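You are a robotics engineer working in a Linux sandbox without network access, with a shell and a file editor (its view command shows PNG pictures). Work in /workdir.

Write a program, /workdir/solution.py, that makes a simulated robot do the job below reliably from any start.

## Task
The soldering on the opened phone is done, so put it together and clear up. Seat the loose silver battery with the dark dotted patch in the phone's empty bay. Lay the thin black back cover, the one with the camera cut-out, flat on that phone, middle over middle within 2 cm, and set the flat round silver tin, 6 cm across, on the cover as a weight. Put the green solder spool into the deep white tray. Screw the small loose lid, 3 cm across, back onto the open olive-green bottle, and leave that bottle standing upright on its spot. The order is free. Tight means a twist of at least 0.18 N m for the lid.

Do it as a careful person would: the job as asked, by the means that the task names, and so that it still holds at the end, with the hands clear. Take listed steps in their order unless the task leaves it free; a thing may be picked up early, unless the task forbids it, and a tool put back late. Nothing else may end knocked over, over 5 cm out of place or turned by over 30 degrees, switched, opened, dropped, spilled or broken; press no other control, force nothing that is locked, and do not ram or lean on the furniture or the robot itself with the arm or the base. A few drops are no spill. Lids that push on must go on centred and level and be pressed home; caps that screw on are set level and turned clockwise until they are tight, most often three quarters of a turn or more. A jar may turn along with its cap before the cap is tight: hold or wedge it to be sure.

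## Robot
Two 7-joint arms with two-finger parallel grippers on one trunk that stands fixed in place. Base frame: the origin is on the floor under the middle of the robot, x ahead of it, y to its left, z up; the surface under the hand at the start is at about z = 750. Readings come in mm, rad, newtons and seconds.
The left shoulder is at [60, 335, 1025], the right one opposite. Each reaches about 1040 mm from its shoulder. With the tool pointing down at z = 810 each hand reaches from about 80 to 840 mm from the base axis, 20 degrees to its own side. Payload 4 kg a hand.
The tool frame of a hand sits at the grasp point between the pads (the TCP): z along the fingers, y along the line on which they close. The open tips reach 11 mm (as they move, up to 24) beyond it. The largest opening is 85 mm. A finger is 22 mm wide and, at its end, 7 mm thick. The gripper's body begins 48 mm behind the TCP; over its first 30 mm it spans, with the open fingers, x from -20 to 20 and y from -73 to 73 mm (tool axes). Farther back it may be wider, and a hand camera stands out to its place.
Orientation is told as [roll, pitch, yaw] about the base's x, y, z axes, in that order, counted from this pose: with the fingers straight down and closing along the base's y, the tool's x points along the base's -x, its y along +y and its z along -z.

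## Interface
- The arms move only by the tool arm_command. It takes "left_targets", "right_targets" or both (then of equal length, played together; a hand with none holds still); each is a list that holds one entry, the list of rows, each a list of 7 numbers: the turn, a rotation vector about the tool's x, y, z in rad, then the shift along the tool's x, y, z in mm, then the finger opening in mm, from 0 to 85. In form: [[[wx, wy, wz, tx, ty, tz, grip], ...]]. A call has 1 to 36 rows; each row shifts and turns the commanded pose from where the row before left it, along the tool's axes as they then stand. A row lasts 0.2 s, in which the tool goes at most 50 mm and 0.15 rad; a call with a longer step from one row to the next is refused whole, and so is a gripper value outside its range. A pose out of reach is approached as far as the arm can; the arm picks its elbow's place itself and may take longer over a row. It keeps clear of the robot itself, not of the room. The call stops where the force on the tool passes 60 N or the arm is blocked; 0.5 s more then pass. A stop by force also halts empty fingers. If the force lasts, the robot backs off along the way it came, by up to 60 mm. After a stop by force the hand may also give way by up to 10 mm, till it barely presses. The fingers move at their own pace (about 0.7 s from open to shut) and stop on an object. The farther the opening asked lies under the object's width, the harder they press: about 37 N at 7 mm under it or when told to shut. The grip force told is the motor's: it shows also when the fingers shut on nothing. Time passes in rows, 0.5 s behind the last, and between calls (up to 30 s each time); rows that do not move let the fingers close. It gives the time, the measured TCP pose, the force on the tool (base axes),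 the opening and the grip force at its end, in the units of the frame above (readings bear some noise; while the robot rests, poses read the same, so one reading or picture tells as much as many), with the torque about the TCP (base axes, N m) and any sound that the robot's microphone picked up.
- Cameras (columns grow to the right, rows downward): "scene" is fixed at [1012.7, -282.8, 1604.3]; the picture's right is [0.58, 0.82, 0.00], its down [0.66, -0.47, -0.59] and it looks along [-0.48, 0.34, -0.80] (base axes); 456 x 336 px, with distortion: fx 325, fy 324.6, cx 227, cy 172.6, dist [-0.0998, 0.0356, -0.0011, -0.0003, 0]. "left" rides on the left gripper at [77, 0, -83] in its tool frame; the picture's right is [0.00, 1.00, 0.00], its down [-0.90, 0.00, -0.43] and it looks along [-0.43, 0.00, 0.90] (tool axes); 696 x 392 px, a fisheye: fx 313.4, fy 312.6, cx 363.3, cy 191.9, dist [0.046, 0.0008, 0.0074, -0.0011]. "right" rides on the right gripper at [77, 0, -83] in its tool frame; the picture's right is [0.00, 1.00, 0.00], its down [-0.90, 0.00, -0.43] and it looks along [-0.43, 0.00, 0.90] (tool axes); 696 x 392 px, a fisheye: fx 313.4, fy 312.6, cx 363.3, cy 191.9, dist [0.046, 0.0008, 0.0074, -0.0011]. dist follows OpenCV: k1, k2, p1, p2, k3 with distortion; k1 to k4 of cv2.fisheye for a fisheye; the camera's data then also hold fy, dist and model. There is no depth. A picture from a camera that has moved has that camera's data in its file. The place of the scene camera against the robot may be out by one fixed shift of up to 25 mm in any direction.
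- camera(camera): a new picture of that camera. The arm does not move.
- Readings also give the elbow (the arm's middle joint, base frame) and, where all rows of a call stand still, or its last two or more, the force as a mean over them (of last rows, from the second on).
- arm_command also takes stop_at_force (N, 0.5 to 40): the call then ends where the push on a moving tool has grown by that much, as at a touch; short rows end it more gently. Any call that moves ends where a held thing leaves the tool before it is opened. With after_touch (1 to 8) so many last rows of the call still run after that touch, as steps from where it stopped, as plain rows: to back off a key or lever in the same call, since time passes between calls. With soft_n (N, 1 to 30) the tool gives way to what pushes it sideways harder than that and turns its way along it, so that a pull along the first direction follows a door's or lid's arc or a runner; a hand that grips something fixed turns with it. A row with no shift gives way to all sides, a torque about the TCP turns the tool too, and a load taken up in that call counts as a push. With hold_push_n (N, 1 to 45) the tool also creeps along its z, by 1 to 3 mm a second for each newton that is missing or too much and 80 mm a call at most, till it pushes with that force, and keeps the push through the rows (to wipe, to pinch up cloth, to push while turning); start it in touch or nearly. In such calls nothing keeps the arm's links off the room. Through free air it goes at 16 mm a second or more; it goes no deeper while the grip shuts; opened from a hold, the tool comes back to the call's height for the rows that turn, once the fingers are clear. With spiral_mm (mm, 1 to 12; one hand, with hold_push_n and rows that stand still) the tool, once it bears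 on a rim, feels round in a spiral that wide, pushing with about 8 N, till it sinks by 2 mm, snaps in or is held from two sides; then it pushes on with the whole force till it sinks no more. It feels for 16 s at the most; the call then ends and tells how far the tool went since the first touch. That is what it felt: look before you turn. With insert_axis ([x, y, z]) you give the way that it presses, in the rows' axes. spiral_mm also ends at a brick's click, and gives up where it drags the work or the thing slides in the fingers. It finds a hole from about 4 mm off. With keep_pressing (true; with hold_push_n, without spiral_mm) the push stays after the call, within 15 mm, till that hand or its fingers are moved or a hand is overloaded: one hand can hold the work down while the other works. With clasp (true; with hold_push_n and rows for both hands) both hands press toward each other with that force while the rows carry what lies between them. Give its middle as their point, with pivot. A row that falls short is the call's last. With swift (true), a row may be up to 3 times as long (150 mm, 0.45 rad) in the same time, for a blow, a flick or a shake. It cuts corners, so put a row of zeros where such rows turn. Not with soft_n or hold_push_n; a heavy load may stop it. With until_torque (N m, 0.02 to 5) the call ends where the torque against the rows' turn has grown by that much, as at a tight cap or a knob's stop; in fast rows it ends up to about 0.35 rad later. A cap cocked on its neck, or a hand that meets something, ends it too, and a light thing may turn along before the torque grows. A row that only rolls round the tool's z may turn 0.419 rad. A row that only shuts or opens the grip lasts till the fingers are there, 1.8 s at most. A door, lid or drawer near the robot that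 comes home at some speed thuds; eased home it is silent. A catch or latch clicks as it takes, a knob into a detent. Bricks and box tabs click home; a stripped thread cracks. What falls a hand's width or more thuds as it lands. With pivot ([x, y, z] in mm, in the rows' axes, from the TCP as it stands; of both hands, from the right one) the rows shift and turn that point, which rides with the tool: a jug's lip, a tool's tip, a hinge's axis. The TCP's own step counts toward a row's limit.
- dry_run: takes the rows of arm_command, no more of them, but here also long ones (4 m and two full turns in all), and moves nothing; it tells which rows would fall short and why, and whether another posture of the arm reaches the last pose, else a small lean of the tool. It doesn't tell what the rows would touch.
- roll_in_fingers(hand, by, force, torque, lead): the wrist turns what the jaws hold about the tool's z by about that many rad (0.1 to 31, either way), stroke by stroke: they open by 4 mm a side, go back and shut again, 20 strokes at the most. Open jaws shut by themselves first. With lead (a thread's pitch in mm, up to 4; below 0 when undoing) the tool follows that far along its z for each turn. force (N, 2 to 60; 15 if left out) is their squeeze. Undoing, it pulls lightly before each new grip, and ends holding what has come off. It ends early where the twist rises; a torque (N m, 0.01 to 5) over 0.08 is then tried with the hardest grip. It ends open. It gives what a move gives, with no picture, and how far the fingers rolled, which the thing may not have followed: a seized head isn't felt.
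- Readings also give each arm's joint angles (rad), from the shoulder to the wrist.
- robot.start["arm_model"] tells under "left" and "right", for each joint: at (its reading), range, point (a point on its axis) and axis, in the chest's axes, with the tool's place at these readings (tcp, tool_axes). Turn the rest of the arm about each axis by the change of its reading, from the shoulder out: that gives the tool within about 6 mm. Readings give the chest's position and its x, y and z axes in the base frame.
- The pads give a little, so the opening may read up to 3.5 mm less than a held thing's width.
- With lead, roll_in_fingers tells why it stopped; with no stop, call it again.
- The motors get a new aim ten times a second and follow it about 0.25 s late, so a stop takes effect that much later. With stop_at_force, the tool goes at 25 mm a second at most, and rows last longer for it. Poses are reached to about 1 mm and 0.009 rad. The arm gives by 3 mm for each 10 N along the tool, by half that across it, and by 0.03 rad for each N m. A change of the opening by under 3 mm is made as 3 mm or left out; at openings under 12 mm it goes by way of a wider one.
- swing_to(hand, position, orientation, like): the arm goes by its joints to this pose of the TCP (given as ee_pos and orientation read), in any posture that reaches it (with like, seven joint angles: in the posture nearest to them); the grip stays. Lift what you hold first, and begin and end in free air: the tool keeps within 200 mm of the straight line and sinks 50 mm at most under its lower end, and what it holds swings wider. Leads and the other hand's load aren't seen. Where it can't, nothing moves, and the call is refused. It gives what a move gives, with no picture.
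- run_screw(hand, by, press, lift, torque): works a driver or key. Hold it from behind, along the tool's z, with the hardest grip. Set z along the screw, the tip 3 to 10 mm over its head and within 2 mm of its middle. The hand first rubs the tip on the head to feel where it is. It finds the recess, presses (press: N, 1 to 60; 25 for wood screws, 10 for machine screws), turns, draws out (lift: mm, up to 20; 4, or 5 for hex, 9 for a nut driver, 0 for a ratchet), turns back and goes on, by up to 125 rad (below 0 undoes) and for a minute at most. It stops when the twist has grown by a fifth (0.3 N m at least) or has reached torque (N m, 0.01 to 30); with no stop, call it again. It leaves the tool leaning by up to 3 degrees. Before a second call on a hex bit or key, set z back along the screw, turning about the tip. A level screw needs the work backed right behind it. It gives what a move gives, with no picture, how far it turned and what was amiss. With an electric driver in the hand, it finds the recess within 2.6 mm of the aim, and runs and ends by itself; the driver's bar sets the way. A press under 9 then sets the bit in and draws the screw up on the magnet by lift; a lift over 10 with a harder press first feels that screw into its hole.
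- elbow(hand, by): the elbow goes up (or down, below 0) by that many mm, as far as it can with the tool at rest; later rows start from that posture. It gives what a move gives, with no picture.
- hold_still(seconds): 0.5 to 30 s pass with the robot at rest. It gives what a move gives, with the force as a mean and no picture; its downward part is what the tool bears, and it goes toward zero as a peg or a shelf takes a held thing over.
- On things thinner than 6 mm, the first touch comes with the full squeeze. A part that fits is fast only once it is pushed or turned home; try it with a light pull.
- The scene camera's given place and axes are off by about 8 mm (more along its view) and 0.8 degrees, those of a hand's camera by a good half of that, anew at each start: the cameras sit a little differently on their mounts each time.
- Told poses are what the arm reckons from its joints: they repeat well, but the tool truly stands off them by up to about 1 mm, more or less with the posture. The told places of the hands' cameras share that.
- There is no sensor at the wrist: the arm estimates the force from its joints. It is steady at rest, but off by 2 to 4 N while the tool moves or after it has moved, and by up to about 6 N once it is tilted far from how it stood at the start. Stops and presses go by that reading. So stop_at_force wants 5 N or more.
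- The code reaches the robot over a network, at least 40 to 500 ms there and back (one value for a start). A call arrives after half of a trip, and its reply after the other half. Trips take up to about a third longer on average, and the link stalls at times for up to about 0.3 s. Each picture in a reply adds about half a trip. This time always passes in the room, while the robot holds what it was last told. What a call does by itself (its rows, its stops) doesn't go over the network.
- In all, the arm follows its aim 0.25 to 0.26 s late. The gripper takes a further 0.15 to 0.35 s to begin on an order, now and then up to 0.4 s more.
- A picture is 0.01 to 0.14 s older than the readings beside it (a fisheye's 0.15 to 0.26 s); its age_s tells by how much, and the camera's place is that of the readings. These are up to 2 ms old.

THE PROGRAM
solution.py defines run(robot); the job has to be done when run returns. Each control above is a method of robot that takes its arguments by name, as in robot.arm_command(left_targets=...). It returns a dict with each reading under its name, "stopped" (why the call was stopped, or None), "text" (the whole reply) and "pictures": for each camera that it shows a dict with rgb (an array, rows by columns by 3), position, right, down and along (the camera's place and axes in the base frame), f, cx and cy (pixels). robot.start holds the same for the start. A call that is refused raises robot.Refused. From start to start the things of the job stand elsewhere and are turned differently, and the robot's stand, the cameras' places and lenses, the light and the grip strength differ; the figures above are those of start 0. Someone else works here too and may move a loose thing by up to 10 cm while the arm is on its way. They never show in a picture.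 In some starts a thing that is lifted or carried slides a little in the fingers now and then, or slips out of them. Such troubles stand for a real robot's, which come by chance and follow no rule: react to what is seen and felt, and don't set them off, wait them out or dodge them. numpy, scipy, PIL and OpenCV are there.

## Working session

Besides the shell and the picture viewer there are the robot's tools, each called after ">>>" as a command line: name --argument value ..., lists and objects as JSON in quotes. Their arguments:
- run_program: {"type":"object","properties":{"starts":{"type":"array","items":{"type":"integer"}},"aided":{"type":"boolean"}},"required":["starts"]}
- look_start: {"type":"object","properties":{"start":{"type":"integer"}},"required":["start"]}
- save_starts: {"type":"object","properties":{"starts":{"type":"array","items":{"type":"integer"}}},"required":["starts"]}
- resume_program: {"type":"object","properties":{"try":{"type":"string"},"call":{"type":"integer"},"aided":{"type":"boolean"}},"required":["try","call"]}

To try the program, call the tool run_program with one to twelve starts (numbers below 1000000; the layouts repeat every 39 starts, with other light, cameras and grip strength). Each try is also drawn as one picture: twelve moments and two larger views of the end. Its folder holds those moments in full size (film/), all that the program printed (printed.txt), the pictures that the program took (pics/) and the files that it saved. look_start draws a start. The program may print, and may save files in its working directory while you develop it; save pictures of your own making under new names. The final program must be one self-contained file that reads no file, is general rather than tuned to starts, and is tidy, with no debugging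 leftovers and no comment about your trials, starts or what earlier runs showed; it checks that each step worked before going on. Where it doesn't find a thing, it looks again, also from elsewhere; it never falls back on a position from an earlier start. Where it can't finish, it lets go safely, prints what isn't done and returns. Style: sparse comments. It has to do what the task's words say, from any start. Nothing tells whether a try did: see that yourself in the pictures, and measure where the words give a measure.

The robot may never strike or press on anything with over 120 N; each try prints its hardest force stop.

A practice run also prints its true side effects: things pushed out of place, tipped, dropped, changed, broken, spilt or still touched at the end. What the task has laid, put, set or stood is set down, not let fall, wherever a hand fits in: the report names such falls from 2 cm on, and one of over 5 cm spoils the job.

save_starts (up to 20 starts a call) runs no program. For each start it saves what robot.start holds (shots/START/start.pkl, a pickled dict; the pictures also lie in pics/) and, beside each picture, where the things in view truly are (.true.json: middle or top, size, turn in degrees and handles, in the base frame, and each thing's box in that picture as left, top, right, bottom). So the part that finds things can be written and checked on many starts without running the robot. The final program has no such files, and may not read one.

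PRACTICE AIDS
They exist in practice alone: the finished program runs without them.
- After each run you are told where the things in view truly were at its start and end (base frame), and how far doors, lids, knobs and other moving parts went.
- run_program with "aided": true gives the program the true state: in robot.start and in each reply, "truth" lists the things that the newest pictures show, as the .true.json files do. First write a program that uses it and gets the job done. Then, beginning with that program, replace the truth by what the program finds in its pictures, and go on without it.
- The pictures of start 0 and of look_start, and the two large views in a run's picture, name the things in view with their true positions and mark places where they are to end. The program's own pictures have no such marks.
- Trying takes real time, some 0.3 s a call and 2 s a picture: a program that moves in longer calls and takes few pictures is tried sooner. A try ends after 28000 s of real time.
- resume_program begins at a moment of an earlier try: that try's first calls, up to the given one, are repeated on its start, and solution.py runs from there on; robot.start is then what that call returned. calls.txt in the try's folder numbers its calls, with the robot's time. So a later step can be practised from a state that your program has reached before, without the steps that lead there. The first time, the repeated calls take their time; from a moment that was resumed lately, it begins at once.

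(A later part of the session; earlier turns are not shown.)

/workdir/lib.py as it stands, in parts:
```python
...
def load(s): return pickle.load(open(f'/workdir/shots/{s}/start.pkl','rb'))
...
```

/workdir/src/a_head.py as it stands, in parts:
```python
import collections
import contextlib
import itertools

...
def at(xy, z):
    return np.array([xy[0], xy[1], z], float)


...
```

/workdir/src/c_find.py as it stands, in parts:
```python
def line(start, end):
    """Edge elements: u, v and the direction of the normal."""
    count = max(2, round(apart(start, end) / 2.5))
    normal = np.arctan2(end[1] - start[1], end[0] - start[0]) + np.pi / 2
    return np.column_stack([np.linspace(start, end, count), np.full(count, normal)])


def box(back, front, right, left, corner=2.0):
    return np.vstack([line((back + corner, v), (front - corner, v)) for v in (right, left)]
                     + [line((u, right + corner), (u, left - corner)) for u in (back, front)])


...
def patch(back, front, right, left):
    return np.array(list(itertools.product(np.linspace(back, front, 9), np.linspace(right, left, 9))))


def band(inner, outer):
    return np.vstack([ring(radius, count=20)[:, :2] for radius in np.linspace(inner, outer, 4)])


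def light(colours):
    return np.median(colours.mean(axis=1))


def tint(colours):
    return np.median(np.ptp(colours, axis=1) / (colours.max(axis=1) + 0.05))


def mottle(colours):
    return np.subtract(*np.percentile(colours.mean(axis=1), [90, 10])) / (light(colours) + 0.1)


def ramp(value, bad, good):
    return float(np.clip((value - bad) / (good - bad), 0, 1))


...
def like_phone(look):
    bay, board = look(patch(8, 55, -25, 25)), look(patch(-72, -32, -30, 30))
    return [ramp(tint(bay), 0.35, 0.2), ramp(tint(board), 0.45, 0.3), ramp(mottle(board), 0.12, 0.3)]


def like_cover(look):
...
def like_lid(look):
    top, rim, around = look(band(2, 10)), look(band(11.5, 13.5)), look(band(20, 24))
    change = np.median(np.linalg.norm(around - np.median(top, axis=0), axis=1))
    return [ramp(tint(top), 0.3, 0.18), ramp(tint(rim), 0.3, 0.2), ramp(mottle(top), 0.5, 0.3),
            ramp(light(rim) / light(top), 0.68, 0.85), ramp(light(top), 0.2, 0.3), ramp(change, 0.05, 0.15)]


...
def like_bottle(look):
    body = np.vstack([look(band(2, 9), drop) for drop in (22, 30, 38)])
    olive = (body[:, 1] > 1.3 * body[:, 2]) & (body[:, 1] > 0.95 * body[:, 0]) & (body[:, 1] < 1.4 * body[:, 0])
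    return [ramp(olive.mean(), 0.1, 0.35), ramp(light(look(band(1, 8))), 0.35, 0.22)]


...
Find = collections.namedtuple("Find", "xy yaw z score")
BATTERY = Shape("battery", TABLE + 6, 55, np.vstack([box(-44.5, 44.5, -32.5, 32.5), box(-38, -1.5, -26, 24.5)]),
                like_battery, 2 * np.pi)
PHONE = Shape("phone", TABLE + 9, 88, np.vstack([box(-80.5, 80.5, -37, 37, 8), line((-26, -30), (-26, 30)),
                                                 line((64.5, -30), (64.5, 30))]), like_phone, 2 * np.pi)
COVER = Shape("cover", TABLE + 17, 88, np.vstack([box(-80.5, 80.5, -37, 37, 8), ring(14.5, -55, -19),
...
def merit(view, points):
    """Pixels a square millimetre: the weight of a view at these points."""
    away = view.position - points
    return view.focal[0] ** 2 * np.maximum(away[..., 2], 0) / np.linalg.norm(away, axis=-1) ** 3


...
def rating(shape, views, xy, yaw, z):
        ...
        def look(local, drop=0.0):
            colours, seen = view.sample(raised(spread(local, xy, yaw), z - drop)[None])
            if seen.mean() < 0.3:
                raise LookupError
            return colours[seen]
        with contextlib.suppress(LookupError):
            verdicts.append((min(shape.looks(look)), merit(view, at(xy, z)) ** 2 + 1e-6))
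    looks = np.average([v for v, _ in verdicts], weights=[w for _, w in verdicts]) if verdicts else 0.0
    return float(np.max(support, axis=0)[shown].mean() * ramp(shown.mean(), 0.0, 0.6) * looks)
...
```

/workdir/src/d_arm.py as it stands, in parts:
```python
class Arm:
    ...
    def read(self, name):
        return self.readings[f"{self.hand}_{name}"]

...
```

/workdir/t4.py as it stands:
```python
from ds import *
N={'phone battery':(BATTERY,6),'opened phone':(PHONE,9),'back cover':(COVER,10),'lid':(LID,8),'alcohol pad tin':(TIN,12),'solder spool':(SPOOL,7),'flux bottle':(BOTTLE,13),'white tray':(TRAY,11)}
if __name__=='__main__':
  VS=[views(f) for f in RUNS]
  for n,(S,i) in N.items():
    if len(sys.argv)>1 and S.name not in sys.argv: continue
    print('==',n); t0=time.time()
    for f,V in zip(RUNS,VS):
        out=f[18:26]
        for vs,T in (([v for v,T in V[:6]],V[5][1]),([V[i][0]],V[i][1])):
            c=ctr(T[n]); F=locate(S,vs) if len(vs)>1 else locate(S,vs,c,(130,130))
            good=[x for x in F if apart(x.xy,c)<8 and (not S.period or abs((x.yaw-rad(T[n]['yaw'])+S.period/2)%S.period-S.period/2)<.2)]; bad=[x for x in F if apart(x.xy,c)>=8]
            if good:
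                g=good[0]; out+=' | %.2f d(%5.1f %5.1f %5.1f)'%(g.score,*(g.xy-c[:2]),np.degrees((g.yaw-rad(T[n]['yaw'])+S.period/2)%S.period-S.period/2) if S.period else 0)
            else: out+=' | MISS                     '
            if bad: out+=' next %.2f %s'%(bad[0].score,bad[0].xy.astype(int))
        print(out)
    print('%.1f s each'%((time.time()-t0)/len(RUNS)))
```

View /workdir/v/a.png

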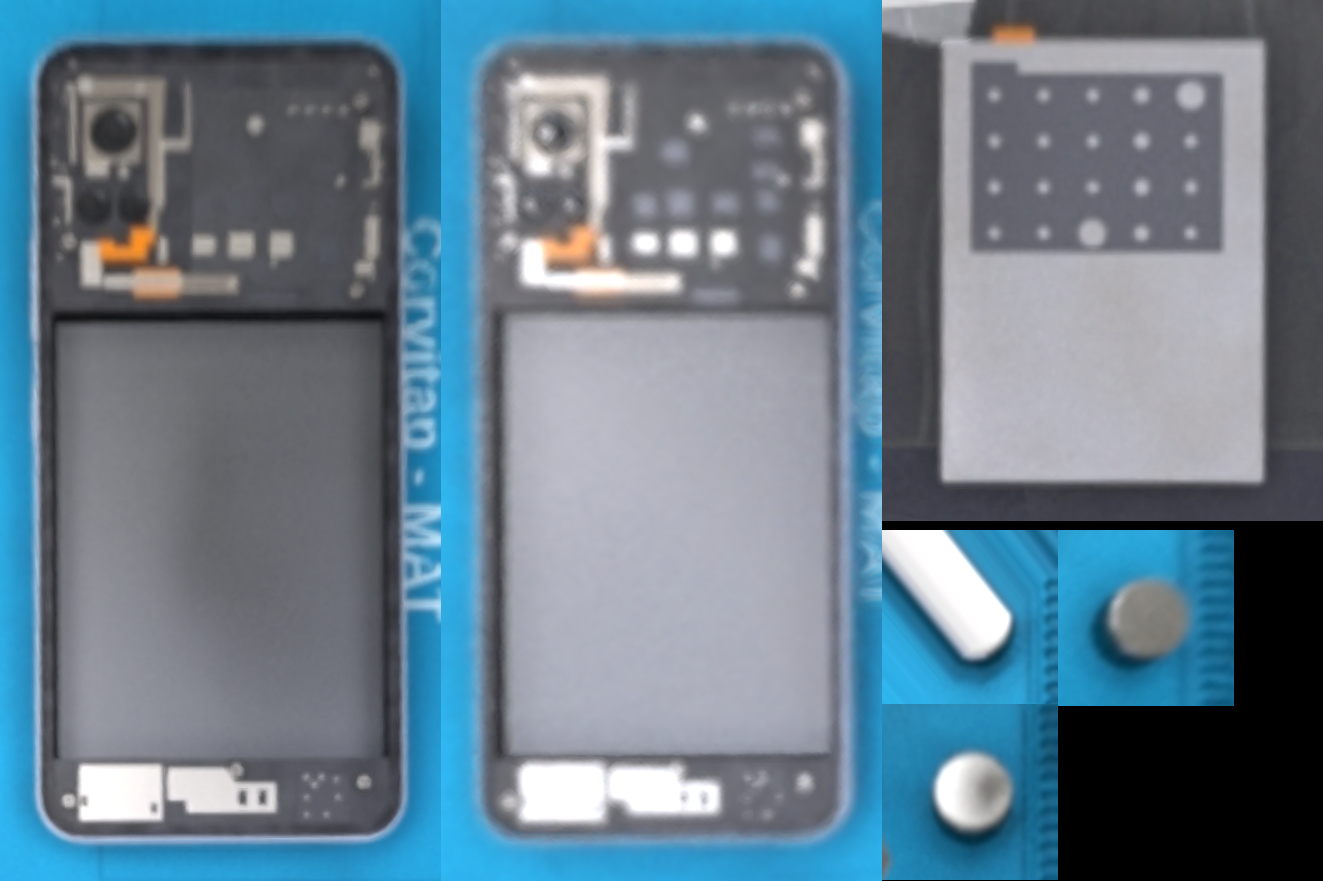

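```bash
cd /workdir; python - <<'E'
s=open('src/c_find.py').read()
s=s.replace('''    bay, board = look(patch(8, 55, -25, 25)), look(patch(-72, -32, -30, 30))
    return [ramp(tint(bay), 0.35, 0.2), ramp(tint(board), 0.45, 0.3), ramp(mottle(board), 0.12, 0.3)]''','''    bay, board = look(patch(8, 55, -25, 25)), look(patch(-72, -32, -30, 30))
    plate, beside = look(patch(67, 74, -26, -14)), look(patch(66, 76, 14, 30))
    return [ramp(tint(bay), 0.35, 0.2), ramp(tint(board), 0.45, 0.3), ramp(mottle(board), 0.12, 0.3),
            ramp(light(plate) / light(beside), 0.95, 1.15)]''')
s=s.replace('''np.vstack([box(-80.5, 80.5, -37, 37, 8), line((-26, -30), (-26, 30)),
                                                 line((64.5, -30), (64.5, 30))])''','''np.vstack([box(-79.4, 79.3, -36, 36, 8), box(65, 76, -28.3, -11.6, 1),
                                                 line((-72.6, -28), (-72.6, -12))])''')
s=s.replace("ramp(mottle(top), 0.5, 0.3),\n            ramp(light(rim) / light(top), 0.68, 0.85)","ramp(mottle(top), 1.1, 0.75),\n            ramp(light(rim) / light(top), 0.6, 0.78)")
s=s.replace('''            if seen.mean() < 0.3:
                raise LookupError
            return colours[seen]
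        with contextlib.suppress(LookupError):
            verdicts.append((min(shape.looks(look)), merit(view, at(xy, z)) ** 2 + 1e-6))
''','''            return colours[seen] if seen.mean() > 0.3 else np.full((1, 3), np.nan)
        marks = [mark for mark in shape.looks(look) if np.isfinite(mark)]
        if marks:
            verdicts.append((min(marks), merit(view, at(xy, z)) ** 2 + 1e-6))
''')
s=s.replace('''    return [ramp(olive.mean(), 0.1, 0.35), ramp(light(look(band(1, 8))), 0.35, 0.22)]''','''    mouth = light(look(band(1, 8)))
    return [ramp(olive.mean(), 0.1, 0.35), ramp(mouth, 0.35, 0.22)] if np.isfinite(mouth) else []''')
s=s.replace("box(-38, -1.5, -26, 24.5)","box(-37.6, -2, -26.2, 24)")
open('src/c_find.py','w').write(s)
s=open('src/a_head.py').read().replace("import contextlib\n","")
open('src/a_head.py','w').write(s)
E
python t4.py phone lid | cut -c1-130; cat xcore.py | head -80
```

```text
== opened phone
start27/ | 0.96 d(  0.6  -0.8   0.2) next 0.70 [600   3] | 0.98 d(  0.8  -0.4   0.1) next 0.43 [501 -86]
start6/l | 0.94 d( -0.8   0.6  -0.4) next 0.67 [549 106] | 0.97 d( -0.6   1.2   0.0) next 0.50 [316  24]
start29/ | 0.89 d(  0.8   0.6   0.1) next 0.53 [495  20] | 0.98 d( -1.6   0.4   0.2) next 0.62 [ 274 -125]
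start40/ | 0.89 d(  1.2   1.6   0.2) next 0.64 [497  55] | 0.98 d( -1.4   1.6   0.2) next 0.60 [ 274 -123]
start41/ | 0.89 d(  1.4   1.2   0.3) next 0.61 [497 104] | 0.98 d( -0.8   1.0   0.3) next 0.70 [274 -21]
start43/ | 0.94 d(  0.0  -1.4   0.3) next 0.67 [549 102] | 0.98 d(  0.0  -1.2   0.1) next 0.49 [324   7]
start58/ | 0.95 d(  0.4   0.8   0.3) next 0.59 [550  53] | 0.98 d(  0.6   1.0   0.2) next 0.77 [424 -85]
start62/ | 0.90 d(  2.4   1.2   0.2) next 0.62 [498 104] | 0.97 d( -0.2   1.6   0.2) next 0.67 [374 -24]
start72/ | 0.92 d( -1.4   1.4   0.3) next 0.64 [ 619 -204] | 0.97 d( -1.0   1.4   0.2) next 0.47 [449 -85]
start77/ | 0.95 d( -0.2   1.0   0.3) next 0.60 [549  53] | 0.98 d(  0.0   1.2   0.3) next 0.50 [326 -30]
start9/l | 0.95 d( -0.8   1.8   0.3) next 0.68 [548   3] | 0.97 d( -0.2   2.4   0.2) next 0.64 [ 424 -122]
2.7 s each
== lid
start27/ | 0.97 d(  0.9   0.3   0.0) next 0.66 [ 660 -162] | 0.97 d(  0.8   0.4   0.0) next 0.60 [496 -21]
start6/l | 0.98 d( -0.6   0.9   0.0) next 0.72 [608 -63] | 0.98 d( -0.3   1.7   0.0) next 0.46 [343  25]
start29/ | 0.99 d( -2.0  -0.3   0.0) next 0.69 [590   5] | 0.98 d( -1.4   0.0   0.0) next 0.58 [458 135]
start40/ | 0.97 d( -1.4   2.0   0.0) next 0.84 [579 -30] | 0.97 d( -1.1   2.1   0.0) next 0.64 [394  30]
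start41/ | 0.98 d( -1.7   0.8   0.0) next 0.72 [579  18] | 0.97 d( -0.9   1.0   0.0) next 0.58 [443 247]
start43/ | 0.98 d(  0.1  -2.1   0.0) next 0.77 [643 101] | 0.97 d(  0.4  -1.5   0.0) next 0.60 [445  77]
start58/ | 0.96 d(  0.7   0.7   0.0) next 0.78 [643  52] | 0.97 d(  0.8   0.8   0.0) next 0.62 [445  28]
start62/ | 0.97 d( -0.3   1.1   0.0) next 0.76 [596 103] | 0.97 d( -0.1   1.0   0.0) next 0.54 [395  79]
start72/ | 0.97 d( -1.0   1.0   0.0) next 0.76 [628 -81] | 0.97 d( -0.9   1.3   0.0) next 0.62 [479 143]
start77/ | 0.97 d(  0.1   0.7   0.0) next 0.78 [642  52] | 0.98 d(  0.2   0.6   0.0) next 0.61 [444  30]
start9/l | 0.98 d( -0.8   1.4   0.0) next 0.70 [643   0] | 0.98 d( -0.5   2.1   0.0) next 0.50 [512 170]
0.4 s each
import time, pickle
import numpy as np, cv2
from scipy.spatial.transform import Rotation as Rot
R0=np.diag([-1.,1.,-1.]); D=np.radians
SH={'left':np.array([60,335.]),'right':np.array([60,-335.])}
def ori(r,h): return Rot.from_euler('xyz',r[h+'_orientation']).as_matrix()@R0
def tool(yaw=0.,lean=(0,0)):
    return (Rot.from_rotvec([lean[1],-lean[0],0])*Rot.from_rotvec([0,0,yaw])).as_matrix()@R0
def split(R):
    z=R[:,2]; n=np.hypot(z[0],z[1]); lean=z[:2]/max(n,1e-9)*np.arctan2(n,-z[2])
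    M=Rot.from_rotvec([-lean[1],lean[0],0]).as_matrix()@R@R0
    return np.arctan2(M[1,0],M[0,0]),lean
def wrap(a): return (a+np.pi)%(2*np.pi)-np.pi
class X:
    def __init__(s,robot):
        s.rb=robot; s.r=robot.start; s.grip={h:min(85,robot.start[h+'_finger_gap']) for h in SH}; s.log=[]
        s.aim={h:(s.pos(h),s.R(h)) for h in SH}
    def pos(s,h='left'): return np.array(s.r[h+'_ee_pos'],float)
    def R(s,h='left'): return ori(s.r,h)
    def sync(s,h='left'): s.aim[h]=(s.pos(h),s.R(h))
    def show(s,tag,h='left'):
        r=s.r; print(tag,'t',r['t'],r[h+'_ee_pos'],r[h+'_orientation'],'F',r[h+'_wrist_force'],'T',r[h+'_torque'],'g',r[h+'_finger_gap'],r[h+'_gripper_force'],'q7',r[h+'_joint angles'][6],(r['stopped'] or '')[8:75],s.extra())
    def extra(s):
        return [l for l in s.r['text'].split('\n') if not l.startswith(('hardest','stops so','left_','right_','chest','t:','left joints','right joints','stopped'))]
    def az(s,p,h): return np.arctan2(*(np.array(p[:2])-SH[h])[::-1])
    def cmd(s,rows,h='left',**k):
        s.r=s.rb.arm_command(**{h+'_targets':[[[float(v) for v in r] for r in rows]]},**k); s.log.append(('cmd',None,s.r)); return s.r
    def go(s,p,yaw=None,lean=None,h='left',g=None,step=45,rest=0,near=False,turn=.14,**k):
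        if g is not None: s.grip[h]=g
        p0,Rc=s.aim[h]; y0,l0=split(Rc); p=np.array(p,float)
        lean=l0 if lean is None else np.array(lean,float)
        if yaw is None: y1=y0
        elif near: y1=y0+wrap(yaw-y0)
        else:
            s0=np.pi+s.r[h+'_joint angles'][6]*(1 if h=='right' else -1); y0=s.az(p0,h)+s0+wrap(y0-s.az(p0,h)-s0)
            y1=s.az(p,h)+(yaw-s.az(p,h))%(2*np.pi)
        n=int(max(1,np.ceil(np.linalg.norm(p-p0)/step),np.ceil((abs(y1-y0)+np.linalg.norm(lean-l0))/turn)))
        rows=[]
        for i in range(1,n+1):
            Rn=tool(y0+(y1-y0)*i/n,l0+(lean-l0)*i/n)
            rows.append([*Rot.from_matrix(Rc.T@Rn).as_rotvec(),*(Rc.T@(p-p0)/n),s.grip[h]]); Rc=Rn
        rows+=[[0]*6+[s.grip[h]]]*rest
        for i in range(0,len(rows),36):
            s.cmd(rows[i:i+36],h,**k)
            if s.r['stopped']: break
        s.aim[h]=(p,Rc)
        if s.r['stopped'] or np.linalg.norm(s.pos(h)-p)>3 or 'hold_push_n' in k:
            d=(p-p0)/max(1e-6,np.linalg.norm(p-p0)); q=p0+d*((s.pos(h)-p0)@d)
            if np.linalg.norm(q-s.pos(h))<2.5 and np.linalg.norm(Rot.from_matrix(Rc.T@s.R(h)).as_rotvec())<.02: s.aim[h]=(q,Rc)
            else: s.sync(h)
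        s.show('go %s e %s'%(np.round(p,1),np.round(s.pos(h)-p,1)),h); return s.r
    def setgrip(s,g,h='left'):
        s.grip[h]=g; s.cmd([[0,0,0,0,0,0,g]],h); s.show('grip %s'%g,h)
    def pic(s,c='left',tag=''):
        r=s.rb.camera(camera=c); s.log.append((tag,c,{**s.r,**r})); s.truth=r.get('truth',[]); return r['pictures'][c]
    def save(s): pickle.dump(s.log,open('log.pkl','wb'))
    def still(s,t=0.5,tag='still',h='left'):
        s.r=s.rb.hold_still(seconds=t); s.show(tag,h)
    def tr(s,*names):
        for t in s.truth:
            if t['name'] in names: print('   ',{k:v for k,v in t.items() if k in('name','centre','top','yaw','tilt','foot_top_z','now')})
    def park(s):
        p=s.pos('right'); s.go([p[0]-40,p[1]+50,1170],h='right',g=30)
        s.go([730,-190,1240],D(192),U(D(12))*D(62),h='right'); print(s.r['right_joint angles'],s.r['right_elbow'])
def U(a): return np.array([np.cos(a),np.sin(a)])
def tip(g): return np.interp(g,[0,15,32,50,65,75,85],[24.1,24.3,23.5,20.8,17.7,14.5,11])
```

```bash
cd /workdir; wc -l e*.py; grep -l "tin" e*.py; cat e3.py | head -90; python - <<'E'
import pickle
L=pickle.load(open('/workdir/runs/016_start40/log.pkl','rb'))
for n,k,r in L[1:6]: print(n,list(r.get('pictures',{})),r['t'])
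print([k for k in L[1][2]])
E
```

```text
   22 e1.py
   36 e2.py
   38 e3.py
   25 e4.py
   43 e5.py
   17 e6.py
    7 e7.py
   11 e8.py
  199 total
e5.py
e8.py
def run(robot):
    x=X(robot); x.park()
    B=[548,194]; H=[374,-55]
    x.go([*B,800],D(180),g=73,rest=2); x.pic('left','pre')
    x.go([*B,760],step=3,stop_at_force=6)
    z=x.pos()[2]
    x.go([*B,z+3.8],rest=1)
    x.setgrip(56)
    x.go([*B,810],step=10,rest=2)
    x.pic('left','held'); x.tr('phone battery')
    x.go([*H,800],D(90))
    x.go([*H,785],rest=2)
    x.pic('left','over'); x.tr('phone battery','phone battery bay')
    x.go([*H,770],step=1,stop_at_force=6); x.still()
    x.pic('left','touch'); x.tr('phone battery','phone battery bay')
    x.setgrip(72)
    x.go([*H,800],rest=2)
    x.pic('left','released'); x.tr('phone battery','phone battery bay')
    x.go([*H,795],g=20)
    x.go([*H,770],step=2,stop_at_force=20)
    x.go([*H,810],g=50,rest=2)
    x.pic('left','pressed'); x.tr('phone battery','phone battery bay')
    L=[360,100]; F=[664,198]
    x.go([*L,800],D(170),g=44)
    x.go([*L,765],step=3,stop_at_force=6)
    z=x.pos()[2]
    x.go([*L,z+4],rest=1)
    x.setgrip(0)
    x.go([*L,900],rest=2); x.pic('left','lid'); x.tr('lid')
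    x.go([*F,880],D(310))
    x.go([*F,865],rest=2); x.pic('left','lidover'); x.tr('lid','flux bottle')
    x.go([*F,835],step=2,stop_at_force=6); x.still(); x.pic('left','lidon'); x.tr('lid','flux bottle')
    for k in range(5):
        x.cmd([[0,0,.1,0,0,0,0]]*10,hold_push_n=20,until_torque=.35); x.show('turn'); x.still()
        x.pic('left','turn'); x.tr('lid','flux bottle')
    x.sync()
    x.setgrip(50); x.go(x.pos()+[0,0,40],rest=2); x.pic('left','end'); x.tr('lid','flux bottle')
    x.save()
arm_command [] 1.5
swing_to [] 9.6Traceback (most recent call last):
  File "<stdin>", line 3, in <module>
KeyError: 't'
```

```bash
cd /workdir; cat e5.py; cat e8.py; cat e6.py e7.py; python - <<'E'
import pickle
L=pickle.load(open('/workdir/runs/016_start40/log.pkl','rb'))
print([k for k in L[1][2]]); print([k for k in L[3][2]]); print(L[1][2]['text'])
E
```

```text
def run(robot):
    x=X(robot); x.park(); x.pic('right','park'); x.pic('scene','park')
    for p,yaw,lean in [([470,170,930],60,U(D(-120))*D(15)),([470,120,930],150,U(D(-30))*D(15)),([600,100,980],160,U(D(-20))*D(30)),([840,60,980],160,U(D(-20))*D(40)),([560,60,900],250,U(D(70))*D(15))]:
        x.go(p,D(yaw),lean,rest=2); x.pic('left','survey')
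    B=[660,226]; H=[474,-55]; C=[600,53]; PH=[474,-37]; T=np.array([893,-59]); S=np.array([582,247]); TR=np.array([779,-183]); F=np.array([959,107]); L=[460,100]
    x.go([*B,810],D(94),(0,0),g=73,rest=2); x.pic('left','bat')
    x.go([*B,780]); x.go([*B,760],step=3,stop_at_force=6)
    x.go([*B,x.pos()[2]+4.3]); x.setgrip(56)
    x.go([*B,810],step=10); x.go([*H,810],D(90)); x.go([*H,785],rest=2); x.pic('left','batover'); x.tr('phone battery')
    x.go([*H,770],step=1,stop_at_force=6); x.setgrip(72)
    x.go([*H,810],rest=2); x.pic('left','batin'); x.tr('phone battery')
    x.go([*C,820],D(95),g=82,rest=2); x.pic('left','cover')
    x.go([*C,790]); x.go([*C,765],step=2,stop_at_force=6)
    x.go([*C,x.pos()[2]+3.5]); x.setgrip(70)
    x.go([*C,815],step=10,rest=2); x.pic('left','coverheld'); x.tr('back cover','phone case','board holder')
    x.go([*PH,810],D(90)); x.go([*PH,790],rest=2); x.pic('left','coverover'); x.tr('back cover')
    x.go([*PH,765],step=2,stop_at_force=6); x.setgrip(82)
    x.go([*PH,830],rest=2); x.pic('left','coveron'); x.tr('back cover','opened phone')
    a=x.az(T,'left'); t=D(40); ax=np.r_[U(a)*np.sin(t),-np.cos(t)]
    z=751+tip(60)*np.cos(t)+11*np.sin(t)
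    x.go([*(T-U(a)*200),900],a+np.pi,U(a)*t,g=78)
    x.go(np.r_[T,z+20]-ax*60,rest=2); x.pic('left','tin')
    x.go([*T,z+20]); x.go([*T,z-15],step=3,stop_at_force=6); x.go([*T,z]); x.setgrip(45)
    x.go([*(T-U(a)*20),z+70],rest=2); x.pic('left','tinheld'); x.tr('alcohol pad tin')
    a=D(-95); x.go([*PH,z+70],a+np.pi,U(a)*t); x.go([*PH,z+25],rest=2); x.pic('left','tinover'); x.tr('alcohol pad tin')
    x.go([*PH,z],step=2,stop_at_force=6); x.setgrip(72); x.go([*PH,z+80],rest=2); x.pic('left','tinon'); x.tr('alcohol pad tin','back cover')
    t=D(36); z=755+tip(50)*np.cos(t)+11*np.sin(t)
    x.go([*S,z+70],a+np.pi,U(a)*t,g=68,rest=2); x.pic('left','spool')
    x.go([*S,z],step=15); x.setgrip(35); x.go([*S,z+70],rest=2); x.pic('left','spoolheld'); x.tr('solder spool')
    a=x.az(TR,'left'); x.go([*TR,z+70],a+np.pi,U(a)*t,rest=2); x.pic('left','tray')
    x.go([*TR,z+30]); x.go([*TR,z-15],step=3,stop_at_force=6); x.setgrip(58); x.go([*TR,z+80],step=20,rest=2); x.pic('left','spoolin'); x.tr('solder spool','white tray')
    a=x.az(F,'left'); t=D(50); ax=np.r_[U(a)*np.sin(t),-np.cos(t)]; z=792
    x.go([*(F-U(a)*200),930],a+np.pi,U(a)*t,g=85)
    x.go(np.r_[F,z]-ax*90,rest=2); x.pic('left','bottle')
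    x.go([*F,z],step=15); x.setgrip(30); x.go([*F,z+40],step=10,rest=2); x.pic('left','bottleheld'); x.tr('flux bottle')
    x.go([*B,z+40],step=25); x.go([*B,z+10]); x.go([*B,z-10],step=2,stop_at_force=6); x.setgrip(75)
    x.go(np.r_[B,z]-ax*100,rest=2); x.pic('left','bottleset'); x.tr('flux bottle')
    x.go([*(np.array(B)-U(a)*100),920])
    x.go([*L,820],D(170),(0,0),g=44,rest=2); x.pic('left','lid')
    x.go([*L,785]); x.go([*L,765],step=3,stop_at_force=6); x.go([*L,x.pos()[2]+4]); x.setgrip(0)
    x.go([*L,890],rest=2); x.pic('left','lidheld'); x.tr('lid')
    x.go([*B,890],D(325),rest=2); x.pic('left','lidover'); x.tr('lid','flux bottle')
    x.save()
def run(robot):
    x=X(robot); x.grip={'left':72,'right':30}
    H=np.array([474,-55.])
    x.aim['left']=(np.r_[474,-55,810.],tool(D(90)))
    x.show=lambda tag,h='left': print(tag[:12],x.r['t'],x.r['left_ee_pos'],'F',x.r['left_wrist_force'],(x.r['stopped'] or '')[:10],[(t['name'][:8],t['centre'],t['yaw'],t['tilt']) for t in x.r.get('truth',[]) if t['name'] in('phone battery','opened phone')])
    x.go([*H,795],g=20); x.go([*H,775],step=1.5,stop_at_force=6)
    z=x.pos()[2]
    for o in [(0,0),(-4,0),(-7,0),(-10,0),(0,0),(0,7),(0,-7),(7,0),(0,0)]:
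        x.go([*(H+o),z-4],step=1); x.aim['left']=(np.r_[H+o,z-4],tool(D(90)))
    x.go([*H,810],rest=2); x.pic('left','batin')
    x.go([*H,790]); x.go([*H,775],step=1.5,stop_at_force=6); x.go([*H,810],rest=2);
def run(robot):
    x=X(robot); x.grip={'left':0,'right':30}
    B=np.array([660.5,225.5])
    x.aim['left']=(np.r_[660,226,890.],tool(D(325)))
    x.go([*B,870]); x.go([*B,850],step=2,stop_at_force=6); z0=x.pos()[2]
    x.cmd([[0,0,0,0,0,0,0]]*3+[[0,0,.167,0,0,0,0]]*24,hold_push_n=18); x.show('turn')
    x.setgrip(50)
    x.cmd([[0,0,0,0,0,-15,50]]); x.show('up'); x.sync()
    x.go([*B,890]);x.go([*B,890],D(248),(0,0),rest=2,turn=.3 if 0 else .14); x.pic('left','a'); x.tr('lid','flux bottle')
    a=x.az(B,'right'); t=D(72); ax=np.r_[U(a)*np.sin(t),-np.cos(t)]; G=np.r_[B,795]-ax*7
    R=tool(a+np.pi,U(a)*t)
    x.r=robot.swing_to(hand='right',position=list(G-ax*100+[0,0,130]),orientation=list(Rot.from_matrix(R@R0).as_euler('xyz')),like=[a,.6,0,1.9,0,-.6,0]); x.show('swing','right'); x.sync('right')
    print(x.r['right_elbow'],x.r['right_joint angles'])
    x.go(G-ax*70,a+np.pi,U(a)*t,h='right',g=85,rest=2); x.pic('right','b'); x.pic('scene','b')
    x.go(G,h='right',step=15); x.setgrip(30,'right'); x.pic('right','c'); x.tr('lid','flux bottle'); print(x.r['right_elbow'],x.r['right_joint angles'])
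    x.go([*B,z0-5],step=10,rest=2); x.pic('left','d'); x.pic('scene','d'); x.setgrip(0)
    x.save()
def run(robot):
    x=X(robot); x.grip={'left':0,'right':30}
    def rep(tag):
        r=x.r; print(tag,r['t'],r['left_ee_pos'],r['left_orientation'][2],'TL',r['left_torque'][2],'TR',r['right_torque'][2],'F',r['left_wrist_force'],r['left_finger_gap'],r['stopped'],x.extra(),[ (t['name'],t['yaw'],t['centre'][2]) for t in r.get('truth',[]) if t['name'] in('lid','flux bottle')])
    rep('0')
    for i in range(3):
        x.r=robot.roll_in_fingers(hand='left',by=1.5,force=20,torque=0.3,lead=3); rep(i); print([k for k in x.r if not k.startswith(('left','right'))])
['stopped', 'text', 't', 'left_ee_pos', 'left_orientation', 'left_wrist_force', 'left_torque', 'left_finger_gap', 'left_gripper_force', 'left_joint angles', 'left_elbow', 'right_ee_pos', 'right_orientation', 'right_wrist_force', 'right_torque', 'right_finger_gap', 'right_gripper_force', 'right_joint angles', 'right_elbow', "right joints allow a turn about the tool's z of", 'chest position', 'chest axes', 'truth', 'pictures']
['stopped', 'text', 'taken', 'truth', 'pictures']
t: 1.5
left_ee_pos: [447.9, 307.1, 1066.7]
left_orientation: [0.002, 0.0, -0.001]
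left_wrist_force: [0.2, -1.3, -0.2]
left_torque: [0.04, 0.06, -0.09]
left_finger_gap: 85.2
left_gripper_force: 0.1
left_joint angles: [-0.346, 0.23, -0.51, 1.562, 0.115, 1.381, 2.967]
left_elbow: [144.9, 367.0, 1435.1]
right_ee_pos: [505.9, -137.2, 1041.2]
right_orientation: [0.002, -0.002, -0.002]
right_wrist_force: [-1.3, -0.6, -0.4]
right_torque: [0.14, -0.2, 0.03]
right_finger_gap: 30.4
right_gripper_force: 0.0
right_joint angles: [-0.054, 0.55, -0.808, 1.299, 0.389, 1.449, 2.417]
right_elbow: [275.1, -349.1, 1386.0]
right joints allow a turn about the tool's z of: [6.283, -1.222]
chest position: [0.0, 0.1, 1024.8]
chest axes: [[1.0, 0.0, 0.0], [0.0, 1.0, 0.0], [0.0, 0.0, 1.0]]
```

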